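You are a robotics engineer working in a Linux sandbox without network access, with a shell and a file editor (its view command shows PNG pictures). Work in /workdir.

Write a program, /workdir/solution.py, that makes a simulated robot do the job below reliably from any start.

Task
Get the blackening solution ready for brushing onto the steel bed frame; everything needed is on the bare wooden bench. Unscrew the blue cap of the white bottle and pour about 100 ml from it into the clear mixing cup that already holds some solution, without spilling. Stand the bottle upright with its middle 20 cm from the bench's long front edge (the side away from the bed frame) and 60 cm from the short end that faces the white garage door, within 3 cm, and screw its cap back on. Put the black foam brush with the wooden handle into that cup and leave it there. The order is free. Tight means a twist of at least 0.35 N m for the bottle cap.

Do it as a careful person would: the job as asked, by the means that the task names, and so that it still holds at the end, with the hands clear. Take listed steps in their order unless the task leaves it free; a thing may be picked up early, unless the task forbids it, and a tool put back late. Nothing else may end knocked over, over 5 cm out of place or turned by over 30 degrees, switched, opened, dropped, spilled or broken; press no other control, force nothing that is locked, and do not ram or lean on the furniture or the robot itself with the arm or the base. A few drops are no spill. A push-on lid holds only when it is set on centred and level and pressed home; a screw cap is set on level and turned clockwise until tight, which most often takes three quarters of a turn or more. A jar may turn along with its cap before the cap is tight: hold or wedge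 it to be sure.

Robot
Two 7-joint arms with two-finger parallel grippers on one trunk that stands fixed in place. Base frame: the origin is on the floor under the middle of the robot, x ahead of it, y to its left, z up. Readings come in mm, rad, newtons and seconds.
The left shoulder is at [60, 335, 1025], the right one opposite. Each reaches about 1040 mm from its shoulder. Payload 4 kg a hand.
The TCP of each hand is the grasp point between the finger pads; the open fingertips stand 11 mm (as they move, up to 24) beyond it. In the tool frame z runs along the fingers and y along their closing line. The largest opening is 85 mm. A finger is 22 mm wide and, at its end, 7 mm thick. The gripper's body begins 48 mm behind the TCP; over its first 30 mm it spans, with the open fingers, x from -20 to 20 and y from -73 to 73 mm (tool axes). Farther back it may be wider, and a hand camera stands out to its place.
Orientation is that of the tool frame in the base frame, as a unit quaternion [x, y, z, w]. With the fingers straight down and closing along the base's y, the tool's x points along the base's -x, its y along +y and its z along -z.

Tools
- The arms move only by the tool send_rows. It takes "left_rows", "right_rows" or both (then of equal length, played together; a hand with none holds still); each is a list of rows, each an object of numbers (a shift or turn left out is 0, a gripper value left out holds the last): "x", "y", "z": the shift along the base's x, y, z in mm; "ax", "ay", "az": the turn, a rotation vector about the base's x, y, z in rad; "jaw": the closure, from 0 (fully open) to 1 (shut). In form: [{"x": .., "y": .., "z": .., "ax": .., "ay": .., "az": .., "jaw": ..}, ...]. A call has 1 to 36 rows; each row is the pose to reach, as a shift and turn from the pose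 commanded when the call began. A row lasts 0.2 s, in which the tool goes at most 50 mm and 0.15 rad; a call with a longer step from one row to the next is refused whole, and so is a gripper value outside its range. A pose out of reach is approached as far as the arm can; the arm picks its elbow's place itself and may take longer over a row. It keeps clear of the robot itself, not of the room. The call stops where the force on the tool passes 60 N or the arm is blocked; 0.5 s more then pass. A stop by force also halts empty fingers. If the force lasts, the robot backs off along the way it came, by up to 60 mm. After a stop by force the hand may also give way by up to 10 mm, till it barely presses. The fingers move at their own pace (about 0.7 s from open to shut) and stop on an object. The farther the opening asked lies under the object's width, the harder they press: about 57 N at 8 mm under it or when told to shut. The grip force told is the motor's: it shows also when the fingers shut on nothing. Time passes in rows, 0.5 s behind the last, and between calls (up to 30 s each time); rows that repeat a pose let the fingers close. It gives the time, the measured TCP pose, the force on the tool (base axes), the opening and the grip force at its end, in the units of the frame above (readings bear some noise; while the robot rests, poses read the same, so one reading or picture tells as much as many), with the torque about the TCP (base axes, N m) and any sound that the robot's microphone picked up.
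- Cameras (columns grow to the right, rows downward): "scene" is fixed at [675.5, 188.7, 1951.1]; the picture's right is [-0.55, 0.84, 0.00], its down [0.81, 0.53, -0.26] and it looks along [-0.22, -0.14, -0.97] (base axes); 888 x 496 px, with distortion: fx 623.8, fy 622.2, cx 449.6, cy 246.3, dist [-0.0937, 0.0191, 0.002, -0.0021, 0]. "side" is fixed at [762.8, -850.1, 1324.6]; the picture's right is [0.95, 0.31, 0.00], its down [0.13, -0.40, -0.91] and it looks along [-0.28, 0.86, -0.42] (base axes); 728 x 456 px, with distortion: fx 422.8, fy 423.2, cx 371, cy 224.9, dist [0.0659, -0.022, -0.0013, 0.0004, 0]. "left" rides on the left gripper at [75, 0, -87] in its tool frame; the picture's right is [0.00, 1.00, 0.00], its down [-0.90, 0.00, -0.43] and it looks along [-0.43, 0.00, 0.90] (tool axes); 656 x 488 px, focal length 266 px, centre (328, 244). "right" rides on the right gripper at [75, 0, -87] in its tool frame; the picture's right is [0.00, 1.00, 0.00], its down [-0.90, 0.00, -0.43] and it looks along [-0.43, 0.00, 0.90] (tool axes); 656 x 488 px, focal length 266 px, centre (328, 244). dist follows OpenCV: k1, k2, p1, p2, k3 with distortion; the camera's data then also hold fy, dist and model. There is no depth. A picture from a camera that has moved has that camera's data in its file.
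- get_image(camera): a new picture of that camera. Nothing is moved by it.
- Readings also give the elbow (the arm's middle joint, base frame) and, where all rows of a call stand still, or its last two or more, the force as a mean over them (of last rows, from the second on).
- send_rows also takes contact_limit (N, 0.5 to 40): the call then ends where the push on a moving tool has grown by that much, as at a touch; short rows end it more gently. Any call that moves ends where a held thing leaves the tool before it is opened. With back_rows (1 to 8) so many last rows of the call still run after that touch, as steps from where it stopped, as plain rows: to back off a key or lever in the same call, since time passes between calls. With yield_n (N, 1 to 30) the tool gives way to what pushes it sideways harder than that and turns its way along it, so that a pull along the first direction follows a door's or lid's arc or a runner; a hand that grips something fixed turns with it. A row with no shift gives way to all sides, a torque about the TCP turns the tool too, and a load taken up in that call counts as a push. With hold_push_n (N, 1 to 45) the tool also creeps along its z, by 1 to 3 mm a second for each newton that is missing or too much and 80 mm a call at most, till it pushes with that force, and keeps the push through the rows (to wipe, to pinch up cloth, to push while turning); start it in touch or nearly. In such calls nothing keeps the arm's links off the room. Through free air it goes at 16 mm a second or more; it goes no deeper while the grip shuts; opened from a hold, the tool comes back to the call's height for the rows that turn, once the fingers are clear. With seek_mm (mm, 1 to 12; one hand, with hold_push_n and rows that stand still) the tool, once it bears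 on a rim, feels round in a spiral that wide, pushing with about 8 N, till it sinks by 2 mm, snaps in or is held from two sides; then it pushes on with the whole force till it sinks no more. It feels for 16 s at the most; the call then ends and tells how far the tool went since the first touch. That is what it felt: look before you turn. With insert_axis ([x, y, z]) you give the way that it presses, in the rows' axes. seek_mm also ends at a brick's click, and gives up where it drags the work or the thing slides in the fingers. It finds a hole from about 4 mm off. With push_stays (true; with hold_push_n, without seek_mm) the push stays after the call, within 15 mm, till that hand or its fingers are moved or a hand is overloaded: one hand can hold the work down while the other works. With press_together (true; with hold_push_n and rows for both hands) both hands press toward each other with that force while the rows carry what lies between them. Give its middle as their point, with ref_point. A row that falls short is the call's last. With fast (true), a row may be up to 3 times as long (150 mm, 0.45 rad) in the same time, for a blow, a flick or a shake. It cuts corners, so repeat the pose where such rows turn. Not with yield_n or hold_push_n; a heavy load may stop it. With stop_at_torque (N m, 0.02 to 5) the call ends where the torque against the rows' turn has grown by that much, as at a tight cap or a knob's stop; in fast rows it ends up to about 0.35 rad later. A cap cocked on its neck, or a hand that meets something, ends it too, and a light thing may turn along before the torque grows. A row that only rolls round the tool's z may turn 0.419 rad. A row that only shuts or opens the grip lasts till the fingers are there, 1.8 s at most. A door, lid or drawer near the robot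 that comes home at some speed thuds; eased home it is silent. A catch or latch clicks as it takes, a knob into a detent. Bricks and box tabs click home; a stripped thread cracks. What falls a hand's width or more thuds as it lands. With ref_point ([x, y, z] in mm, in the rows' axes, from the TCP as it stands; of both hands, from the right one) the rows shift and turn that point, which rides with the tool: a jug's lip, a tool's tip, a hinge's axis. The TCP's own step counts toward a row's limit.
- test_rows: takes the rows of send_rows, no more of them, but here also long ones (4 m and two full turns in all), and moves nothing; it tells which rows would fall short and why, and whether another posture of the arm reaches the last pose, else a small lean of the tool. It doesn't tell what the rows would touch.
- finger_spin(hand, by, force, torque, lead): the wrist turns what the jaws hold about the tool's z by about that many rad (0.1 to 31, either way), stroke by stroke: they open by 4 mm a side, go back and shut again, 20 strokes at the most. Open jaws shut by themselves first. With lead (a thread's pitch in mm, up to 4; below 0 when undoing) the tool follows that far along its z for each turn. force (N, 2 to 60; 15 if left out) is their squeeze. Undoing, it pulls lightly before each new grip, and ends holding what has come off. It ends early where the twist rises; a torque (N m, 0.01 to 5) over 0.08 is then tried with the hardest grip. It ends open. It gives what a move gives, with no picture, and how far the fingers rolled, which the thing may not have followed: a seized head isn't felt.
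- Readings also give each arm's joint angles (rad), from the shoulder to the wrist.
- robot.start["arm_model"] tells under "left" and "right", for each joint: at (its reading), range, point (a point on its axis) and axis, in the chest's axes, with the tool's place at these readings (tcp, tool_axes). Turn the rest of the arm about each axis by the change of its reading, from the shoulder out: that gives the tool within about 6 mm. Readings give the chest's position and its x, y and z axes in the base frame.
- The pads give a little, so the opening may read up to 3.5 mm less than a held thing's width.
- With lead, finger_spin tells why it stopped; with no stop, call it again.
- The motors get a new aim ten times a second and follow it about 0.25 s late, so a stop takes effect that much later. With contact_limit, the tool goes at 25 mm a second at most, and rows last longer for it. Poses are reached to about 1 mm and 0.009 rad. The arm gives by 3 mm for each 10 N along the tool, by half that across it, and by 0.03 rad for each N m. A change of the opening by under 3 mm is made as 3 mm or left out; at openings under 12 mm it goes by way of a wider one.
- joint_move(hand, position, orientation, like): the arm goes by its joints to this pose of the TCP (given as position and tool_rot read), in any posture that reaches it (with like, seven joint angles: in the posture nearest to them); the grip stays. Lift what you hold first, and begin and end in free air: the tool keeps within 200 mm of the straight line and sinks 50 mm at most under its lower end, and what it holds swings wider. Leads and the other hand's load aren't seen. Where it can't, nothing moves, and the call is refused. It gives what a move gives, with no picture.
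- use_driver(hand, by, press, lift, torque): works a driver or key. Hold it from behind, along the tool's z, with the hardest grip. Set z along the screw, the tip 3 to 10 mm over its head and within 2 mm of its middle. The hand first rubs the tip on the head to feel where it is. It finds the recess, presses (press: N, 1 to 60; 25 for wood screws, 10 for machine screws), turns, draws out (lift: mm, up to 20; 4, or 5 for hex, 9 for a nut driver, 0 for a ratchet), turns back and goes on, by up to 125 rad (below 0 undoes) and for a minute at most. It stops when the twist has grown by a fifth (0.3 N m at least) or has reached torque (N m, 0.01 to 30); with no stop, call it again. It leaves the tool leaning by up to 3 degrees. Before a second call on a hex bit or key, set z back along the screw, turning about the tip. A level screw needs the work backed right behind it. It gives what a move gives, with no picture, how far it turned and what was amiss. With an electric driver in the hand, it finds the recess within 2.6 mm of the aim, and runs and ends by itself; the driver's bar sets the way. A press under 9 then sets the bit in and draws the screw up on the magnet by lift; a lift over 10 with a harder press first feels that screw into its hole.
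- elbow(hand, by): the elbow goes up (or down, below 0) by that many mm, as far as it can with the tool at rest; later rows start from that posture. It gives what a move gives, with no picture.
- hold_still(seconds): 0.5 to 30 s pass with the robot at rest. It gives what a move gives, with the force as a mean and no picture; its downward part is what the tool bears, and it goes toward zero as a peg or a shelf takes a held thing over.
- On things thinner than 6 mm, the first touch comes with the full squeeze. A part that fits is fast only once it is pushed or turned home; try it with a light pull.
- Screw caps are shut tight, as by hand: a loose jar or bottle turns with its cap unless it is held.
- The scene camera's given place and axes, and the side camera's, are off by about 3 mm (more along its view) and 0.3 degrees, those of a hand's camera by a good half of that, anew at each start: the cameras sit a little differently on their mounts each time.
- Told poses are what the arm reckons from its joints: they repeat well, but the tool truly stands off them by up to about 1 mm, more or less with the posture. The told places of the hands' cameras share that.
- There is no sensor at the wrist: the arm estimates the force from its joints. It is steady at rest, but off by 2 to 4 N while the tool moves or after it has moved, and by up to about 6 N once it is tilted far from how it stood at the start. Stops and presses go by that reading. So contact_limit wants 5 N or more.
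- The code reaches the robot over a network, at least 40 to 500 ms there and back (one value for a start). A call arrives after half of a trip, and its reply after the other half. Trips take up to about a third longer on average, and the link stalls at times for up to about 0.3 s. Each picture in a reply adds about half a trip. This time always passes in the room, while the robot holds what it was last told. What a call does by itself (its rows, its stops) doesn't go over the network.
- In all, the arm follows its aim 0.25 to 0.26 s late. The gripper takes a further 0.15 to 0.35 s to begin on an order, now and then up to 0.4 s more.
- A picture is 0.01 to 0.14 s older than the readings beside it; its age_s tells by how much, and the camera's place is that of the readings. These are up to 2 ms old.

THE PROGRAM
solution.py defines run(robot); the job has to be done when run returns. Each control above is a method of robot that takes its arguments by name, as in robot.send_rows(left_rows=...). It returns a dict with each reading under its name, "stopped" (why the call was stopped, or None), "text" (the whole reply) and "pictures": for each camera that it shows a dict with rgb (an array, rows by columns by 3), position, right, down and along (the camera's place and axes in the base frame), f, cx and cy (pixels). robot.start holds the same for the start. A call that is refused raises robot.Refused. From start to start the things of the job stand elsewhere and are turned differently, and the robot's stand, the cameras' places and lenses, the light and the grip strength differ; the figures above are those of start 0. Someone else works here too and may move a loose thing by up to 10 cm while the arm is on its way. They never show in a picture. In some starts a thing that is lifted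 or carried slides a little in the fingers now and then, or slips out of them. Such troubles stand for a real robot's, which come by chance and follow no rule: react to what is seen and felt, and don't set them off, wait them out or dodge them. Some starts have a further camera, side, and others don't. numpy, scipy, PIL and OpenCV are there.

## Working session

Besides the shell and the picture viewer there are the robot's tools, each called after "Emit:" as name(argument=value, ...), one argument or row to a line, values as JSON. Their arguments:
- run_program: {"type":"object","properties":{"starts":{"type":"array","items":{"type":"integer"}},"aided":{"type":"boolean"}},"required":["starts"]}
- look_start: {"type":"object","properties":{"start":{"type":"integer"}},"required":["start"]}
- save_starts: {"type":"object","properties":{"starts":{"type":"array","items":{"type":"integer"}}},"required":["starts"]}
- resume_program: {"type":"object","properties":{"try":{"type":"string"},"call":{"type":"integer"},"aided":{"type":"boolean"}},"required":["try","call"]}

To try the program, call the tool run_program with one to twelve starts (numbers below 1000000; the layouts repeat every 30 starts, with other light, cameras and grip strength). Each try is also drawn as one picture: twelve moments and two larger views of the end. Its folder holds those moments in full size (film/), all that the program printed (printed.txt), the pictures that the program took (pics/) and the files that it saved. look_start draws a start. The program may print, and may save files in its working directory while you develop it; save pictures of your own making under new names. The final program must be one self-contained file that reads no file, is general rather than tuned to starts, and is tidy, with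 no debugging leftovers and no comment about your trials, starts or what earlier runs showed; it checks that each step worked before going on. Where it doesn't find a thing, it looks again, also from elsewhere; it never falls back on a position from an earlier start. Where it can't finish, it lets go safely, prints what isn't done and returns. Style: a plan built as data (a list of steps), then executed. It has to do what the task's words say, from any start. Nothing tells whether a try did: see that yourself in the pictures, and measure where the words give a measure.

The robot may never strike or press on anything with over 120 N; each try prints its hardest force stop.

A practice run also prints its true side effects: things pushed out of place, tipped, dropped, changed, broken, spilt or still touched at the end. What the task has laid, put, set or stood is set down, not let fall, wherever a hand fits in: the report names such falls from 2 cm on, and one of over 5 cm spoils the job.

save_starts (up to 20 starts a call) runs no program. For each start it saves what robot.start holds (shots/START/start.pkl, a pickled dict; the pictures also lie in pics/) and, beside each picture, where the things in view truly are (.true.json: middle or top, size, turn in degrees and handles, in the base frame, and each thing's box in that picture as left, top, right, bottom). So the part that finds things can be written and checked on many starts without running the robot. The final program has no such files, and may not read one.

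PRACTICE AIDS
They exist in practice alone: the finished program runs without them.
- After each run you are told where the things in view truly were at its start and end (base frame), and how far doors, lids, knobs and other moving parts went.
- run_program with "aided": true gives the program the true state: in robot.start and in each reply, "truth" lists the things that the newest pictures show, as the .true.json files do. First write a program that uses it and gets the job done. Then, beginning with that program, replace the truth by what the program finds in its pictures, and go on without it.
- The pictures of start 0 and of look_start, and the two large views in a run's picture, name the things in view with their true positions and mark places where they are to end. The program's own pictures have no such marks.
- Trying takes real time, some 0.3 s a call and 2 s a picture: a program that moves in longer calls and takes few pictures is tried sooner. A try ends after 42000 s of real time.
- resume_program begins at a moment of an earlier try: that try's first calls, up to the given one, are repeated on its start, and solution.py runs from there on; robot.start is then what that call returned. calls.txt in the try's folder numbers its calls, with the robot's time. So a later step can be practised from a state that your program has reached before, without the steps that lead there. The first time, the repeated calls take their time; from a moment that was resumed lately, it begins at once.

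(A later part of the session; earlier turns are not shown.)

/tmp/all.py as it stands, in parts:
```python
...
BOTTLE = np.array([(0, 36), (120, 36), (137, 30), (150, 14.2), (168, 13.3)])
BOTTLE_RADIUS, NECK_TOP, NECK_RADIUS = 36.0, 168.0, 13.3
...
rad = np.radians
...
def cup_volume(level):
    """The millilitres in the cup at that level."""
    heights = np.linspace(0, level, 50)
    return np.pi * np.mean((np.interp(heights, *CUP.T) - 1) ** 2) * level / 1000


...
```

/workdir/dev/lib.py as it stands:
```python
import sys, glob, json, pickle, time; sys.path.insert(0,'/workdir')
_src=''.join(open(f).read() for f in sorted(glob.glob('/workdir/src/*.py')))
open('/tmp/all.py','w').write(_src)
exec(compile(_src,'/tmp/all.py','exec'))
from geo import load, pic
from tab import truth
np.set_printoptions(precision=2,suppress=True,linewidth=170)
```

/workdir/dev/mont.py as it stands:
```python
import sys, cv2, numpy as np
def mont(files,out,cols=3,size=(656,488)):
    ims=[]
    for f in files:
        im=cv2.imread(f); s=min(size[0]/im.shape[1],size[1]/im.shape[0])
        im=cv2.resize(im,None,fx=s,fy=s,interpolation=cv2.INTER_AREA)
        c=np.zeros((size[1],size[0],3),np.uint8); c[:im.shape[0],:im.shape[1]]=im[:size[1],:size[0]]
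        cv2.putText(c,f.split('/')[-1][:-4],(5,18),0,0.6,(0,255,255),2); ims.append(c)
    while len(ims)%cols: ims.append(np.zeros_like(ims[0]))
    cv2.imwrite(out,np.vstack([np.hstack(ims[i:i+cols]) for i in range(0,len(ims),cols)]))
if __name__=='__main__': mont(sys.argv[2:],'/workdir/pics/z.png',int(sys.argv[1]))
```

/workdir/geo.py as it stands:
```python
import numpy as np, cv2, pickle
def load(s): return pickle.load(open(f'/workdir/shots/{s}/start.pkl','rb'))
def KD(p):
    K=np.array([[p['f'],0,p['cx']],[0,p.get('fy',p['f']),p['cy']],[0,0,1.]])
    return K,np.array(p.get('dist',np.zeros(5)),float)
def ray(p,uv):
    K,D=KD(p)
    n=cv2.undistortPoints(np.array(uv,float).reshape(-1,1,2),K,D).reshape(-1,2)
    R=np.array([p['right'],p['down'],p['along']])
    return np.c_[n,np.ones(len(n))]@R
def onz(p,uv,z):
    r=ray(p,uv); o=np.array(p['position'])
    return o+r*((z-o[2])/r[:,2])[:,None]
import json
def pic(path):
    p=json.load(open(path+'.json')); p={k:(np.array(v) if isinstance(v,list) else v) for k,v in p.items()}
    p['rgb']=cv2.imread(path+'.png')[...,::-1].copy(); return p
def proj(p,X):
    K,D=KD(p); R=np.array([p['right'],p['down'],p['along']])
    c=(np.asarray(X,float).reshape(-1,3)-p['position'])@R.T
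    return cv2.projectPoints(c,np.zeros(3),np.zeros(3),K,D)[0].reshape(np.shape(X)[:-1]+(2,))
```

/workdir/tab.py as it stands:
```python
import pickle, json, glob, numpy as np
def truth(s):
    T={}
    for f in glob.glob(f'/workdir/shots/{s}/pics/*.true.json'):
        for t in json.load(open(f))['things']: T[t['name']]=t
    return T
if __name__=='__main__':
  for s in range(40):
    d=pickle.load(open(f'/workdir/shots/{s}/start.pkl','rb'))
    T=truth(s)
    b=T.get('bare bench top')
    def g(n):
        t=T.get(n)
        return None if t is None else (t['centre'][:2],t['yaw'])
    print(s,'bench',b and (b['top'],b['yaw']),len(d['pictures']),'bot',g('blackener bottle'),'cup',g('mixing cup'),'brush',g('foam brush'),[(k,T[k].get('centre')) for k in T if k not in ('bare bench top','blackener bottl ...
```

View /workdir/pics/z.png

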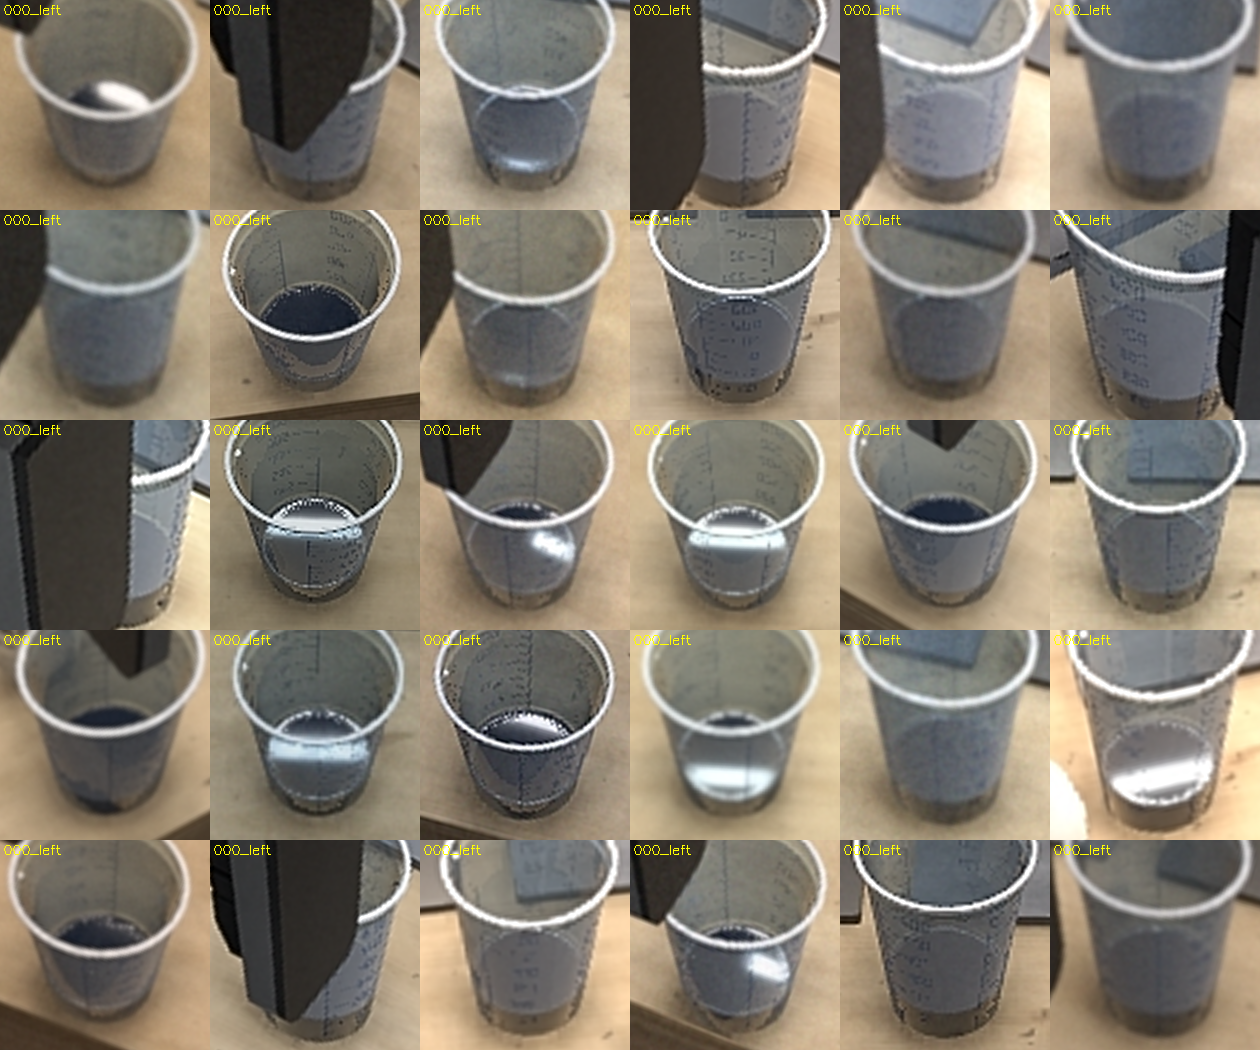

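```bash
cd /workdir && grep -n "spin\|cap set\|tilt" runs/006_start3/printed.txt | cut -c1-330; python3 - <<'E'
import sys; sys.path.insert(0,'dev')
from lib import *
def retained(tilt):
    h=np.arange(1.5,168,1.0); r=np.interp(h,*BOTTLE.T)-1
    d=((168-h)*np.cos(tilt)-(NECK_RADIUS-1)*np.sin(tilt))/np.sin(tilt)
    c=np.clip(d/r,-1,1)
    return np.sum(r*r*(np.pi-np.arccos(c)+c*np.sqrt(1-c*c)))/1000
for a in range(30,121,5): print(a,round(retained(rad(a))),round(retained(rad(a))-retained(rad(a+1)),1),end=' | ')
print()
c=np.array([truth(s)['mixing cup']['centre'][:2] for s in range(30)]); print(c.T)
print([round(cup_volume(l)) for l in (20,26.5,34,38.6,43,52,56.7,60)])
E
```

```text
21:    spin {'by': -12.0, 'torque': 1.5, 'lead': -3.0} [ 631.4 -218.6  989.7] 32.7 [-0.06  0.76 -0.58  1.01  0.39  1.46  2.58] fingers rolled: -11.694
31:    t 143.6 tilt 30 level 26.23 clear 0.35 ml 0.0 [ 1.   0.5 -3.1]
32:    t 146.3 tilt 45 level 26.24 clear 0.35 ml 0.1 [ 1.7  0.7 -2.9]
33:    t 148.3 tilt 50 level 26.04 clear 0.34 ml -0.9 [-0.8  0.9 -3.9]
34:    t 150.2 tilt 55 level 26.23 clear 0.35 ml 0.0 [ 1.  -0.1 -1.7]
35:    t 152.2 tilt 60 level 26.43 clear 0.35 ml 1.0 [ 0.6  0.8 -3.7]
36:    t 154.3 tilt 64 level 26.23 clear 0.35 ml 0.0 [ 1.4  1.3 -4.2]
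37:    t 156.3 tilt 68 level 25.83 clear 0.34 ml -1.9 [ 1.7  1.2 -4.6]
38:    t 158.3 tilt 72 level 26.22 clear 0.35 ml -0.0 [ 0.3  1.4 -2.6]
39:    t 160.3 tilt 76 level 26.03 clear 0.34 ml -1.0 [-0.2  2.4 -4. ]
40:    t 162.5 tilt 80 level 25.66 clear 0.38 ml -2.8 [ 0.   2.2 -3.1]
41:    t 164.3 tilt 83 level 26.52 clear 0.41 ml 1.5 [ 0.   0.6 -3.2]
42:    t 166.1 tilt 86 level 28.16 clear 0.43 ml 9.6 [ 0.5  2.9 -3.9]
43:    t 170.2 tilt 86 level 27.86 clear 0.37 ml 8.1 [ 0.5  2.9 -3.4]
44:    t 173.1 tilt 86 level 27.80 clear 0.38 ml 7.8 [ 0.5  3.  -3.3]
45:    t 177.5 tilt 89 level 27.84 clear 0.38 ml 8.0 [ 0.5  1.2 -3. ]
46:    t 181.5 tilt 89 level 27.84 clear 0.38 ml 8.0 [ 0.5  1.2 -2.6]
47:    t 184.3 tilt 89 level 27.85 clear 0.38 ml 8.1 [ 0.4  1.2 -2.6]
48:    t 188.5 tilt 92 level 27.75 clear 0.38 ml 7.5 [ 1.   1.7 -2.6]
49:    t 192.5 tilt 92 level 27.78 clear 0.38 ml 7.7 [ 1.   1.9 -2.3]
50:    t 195.5 tilt 92 level 27.78 clear 0.38 ml 7.7 [ 0.9  1.8 -2.3]
51:    t 199.7 tilt 95 level 27.76 clear 0.38 ml 7.6 [ 0.6  0.3 -0.9]
52:    t 203.6 tilt 95 level 27.78 clear 0.38 ml 7.7 [ 0.5  0.5 -0.6]
53:    t 206.5 tilt 95 level 27.81 clear 0.38 ml 7.9 [ 0.5  0.5 -0.5]
66:    cap set True [ 635.  -217.8  991.6] [-0.3 -1.3  1.1]
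67:    spin {'by': 14.0, 'torque': 0.55, 'lead': 3.0} [ 631.9 -218.1  983.1] 48.5 [ 0.36  0.71  0.36  1.04 -0.23  1.42 -1.84] fingers rolled: 13.998
30 538 0.2 | 35 537 0.2 | 40 535 0.7 | 45 530 1.3 | 50 523 1.9 | 55 512 2.6 | 60 497 3.7 | 65 475 5.4 | 70 443 8.6 | 75 388 14.5 | 80 311 16.5 | 85 227 16.6 | 90 146 15.4 | 95 75 12.3 | 100 28 4.9 | 105 10 2.0 | 110 3 0.9 | 115 0 0.2 | 120 0 0.0 | 
[[563. 607. 597. 682. 696. 762. 630. 554. 631. 641. 651. 621. 695. 609. 609. 623. 514. 684. 571. 600. 560. 611. 690. 715. 552. 600. 671. 597. 747. 729.]
 [337. 358. 124. 354. 340. 239. 407. 115. 342.  52. 238. 499. 415. 124. 251. 325. 256. 109.  69.  38. 345. 259. 307. 102. 334. 321. 136. 362. 160. 310.]]
[92, 124, 162, 186, 209, 257, 283, 302]
```

```bash
cd /workdir && python3 dev/mont.py 2 runs/006_start3/pics/094_left.png runs/006_start3/pics/104_left.png runs/006_start3/pics/114_left.png runs/006_start3/pics/145_left.png
```

```text
(no output)
```

View /workdir/pics/z.png

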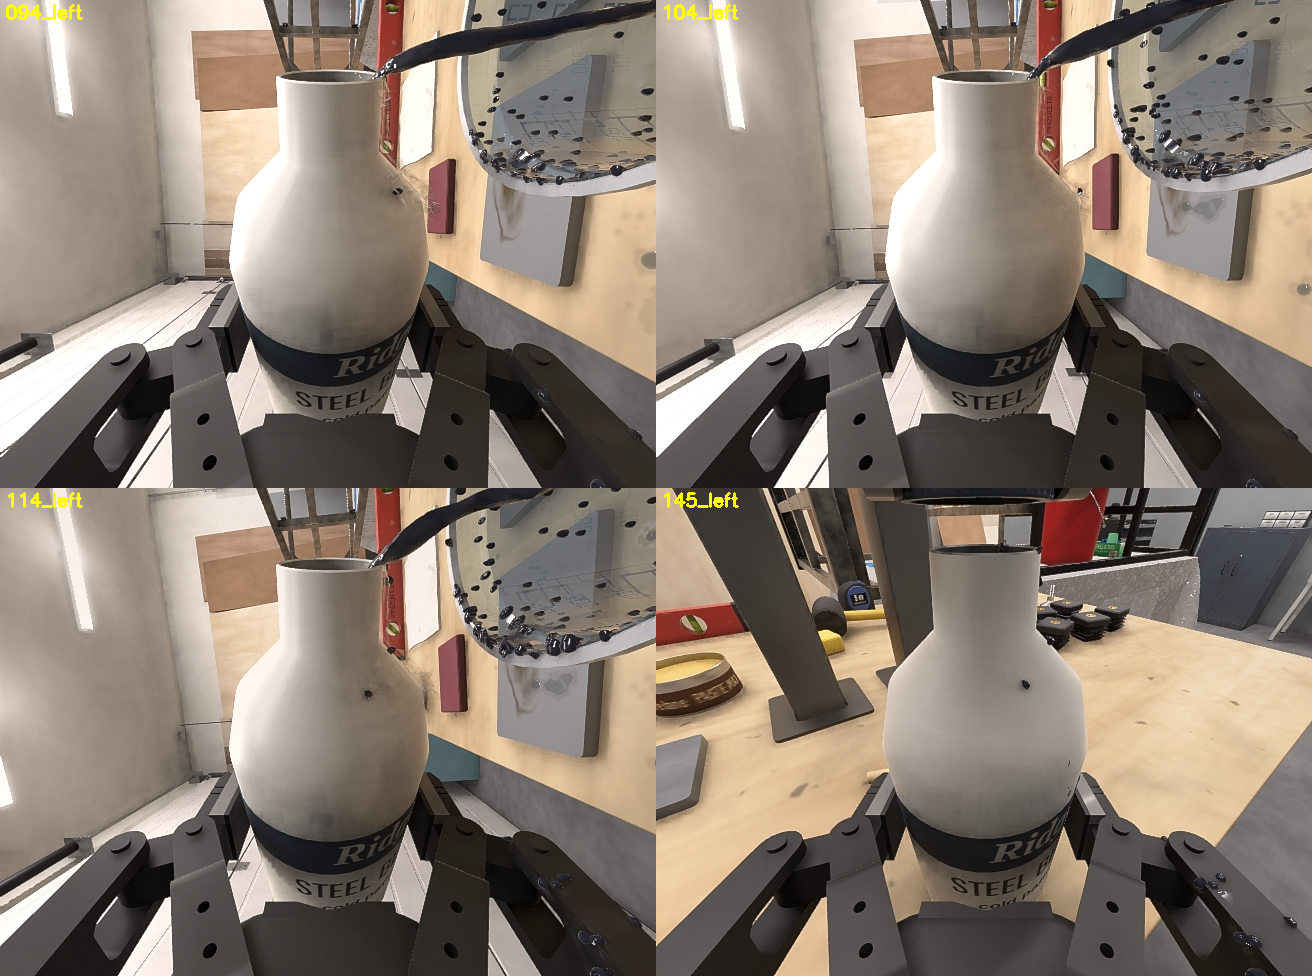

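```bash
cd /workdir && tail -22 runs/006_start0/printed.txt | cut -c1-260; tail -8 runs/006_start0/calls.txt | cut -c1-400; grep -n finger_spin runs/006_start3/calls.txt | cut -c1-600; python3 dev/mont.py 2 shots/0/pics/000_side.png shots/11/pics/000_side.png shots/11/pics/000_scene.png shots/11/pics/000_left.png 2>&1 | tail -1; ls shots/11/pics
```

```text
During handling of the above exception, another exception occurred:

Traceback (most recent call last):
  File "solution.py", line 1521, in run
    step.do(job)
    ~~~~~~~^^^^^
  File "solution.py", line 1416, in pour
    right.travel(*watch)
    ~~~~~~~~~~~~^^^^^^^^
  File "solution.py", line 810, in travel
    stopped = self.link.call("joint_move", hand=self.name, position=listed(to_p), like=listed(like),
              ~~~~~~~~~~~~~~^^^^^^^^^^^^^^^^^^^^^^^^^^^^^^^^^^^^^^^^^^^^^^^^^^^^^^^^^^^^^^^^^^^^^^^^
  File "solution.py", line 649, in call
    raise Trouble(f"{control} was refused: {refusal}")
<run_path>.Trouble: joint_move was refused: it found no way there; nothing moved
23 94.5 s get_image
24 98.2 s joint_move
25 98.4 s get_image
26 101.8 s send_rows
27 104.8 s send_rows
28 107.8 s send_rows
29 109.0 s send_rows
30 113.9 s joint_move
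30:30 108.7 s finger_spin
126:126 322.1 s finger_spin
000_left.json
000_left.png
000_left.true.json
000_right.json
000_right.png
000_right.true.json
000_scene.json
000_scene.png
000_scene.true.json
000_side.json
000_side.png
000_side.true.json
```

View /workdir/pics/z.png

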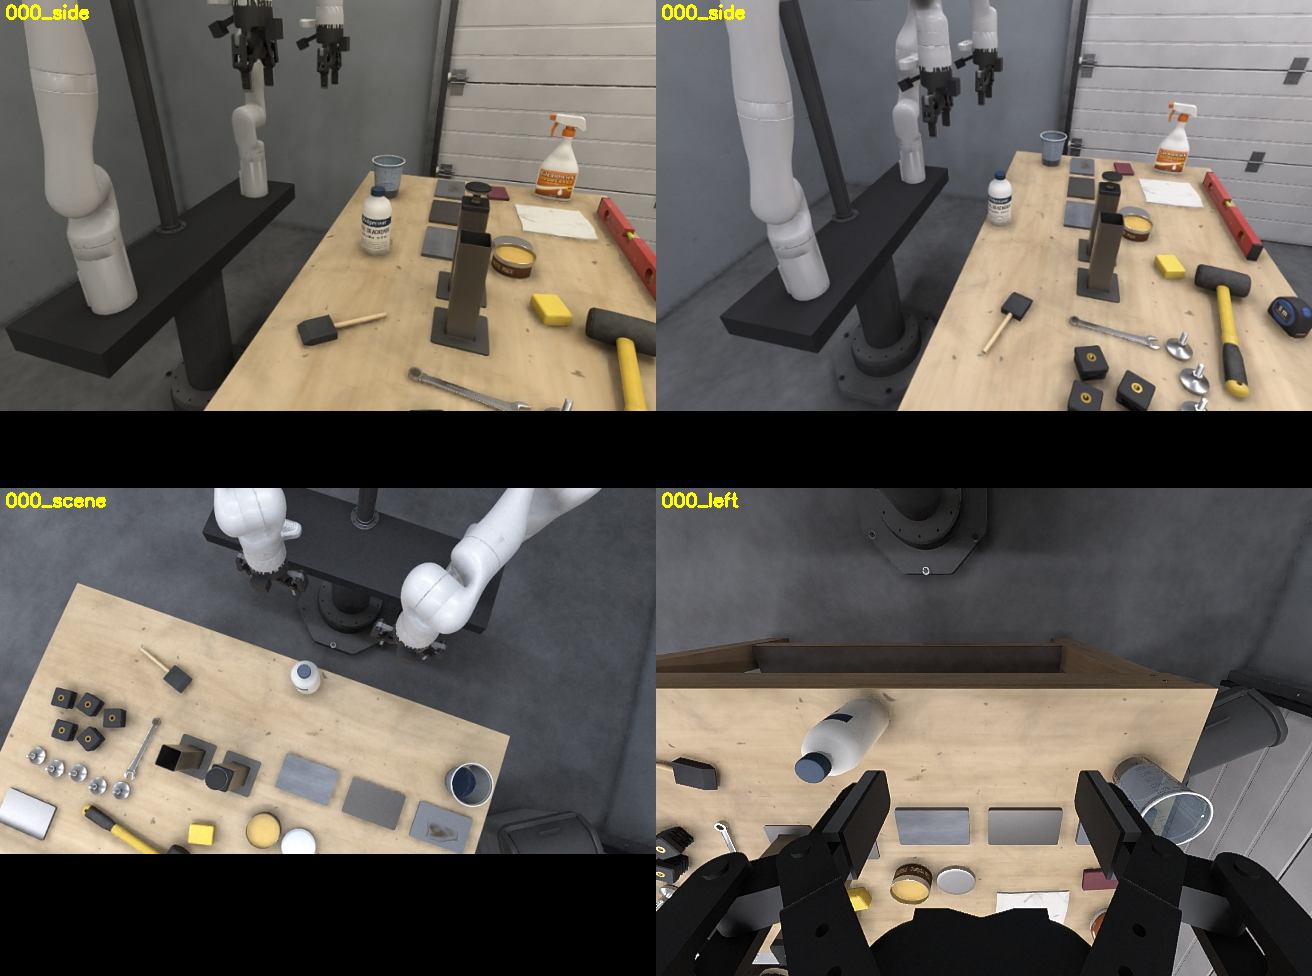

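```bash
cd /workdir && python3 - <<'E'
import sys; sys.path.insert(0,'dev')
from lib import *
from geo import onz
p=pic('shots/11/pics/000_left'); print(truth(11)['bare bench top'], p['position'])
print(onz(p,[(650,222),(633,232),(560,295),(520,345)],0))
p=pic('shots/0/pics/000_side'); print(truth(0)['bare bench top'])
E
python3 -c "
import cv2
im=cv2.imread('/workdir/shots/11/pics/000_left.png')[150:400,456:656]; cv2.imwrite('/workdir/pics/z.png',cv2.resize(im,None,fx=3,fy=3))"
```

```text
{'name': 'bare bench top', 'top': [855.0, -65.0, 800.0], 'size': [1290.0, 760.0], 'yaw': -90.0} [ 332.1  214.  1222.9]
[[ 800.05 1787.12    0.  ]
 [ 853.22 1730.45    0.  ]
 [1237.25 1511.99    0.  ]
 [1618.49 1406.61    0.  ]]
{'name': 'bare bench top', 'top': [855.0, -115.0, 800.0], 'size': [1290.0, 760.0], 'yaw': -90.0}
```

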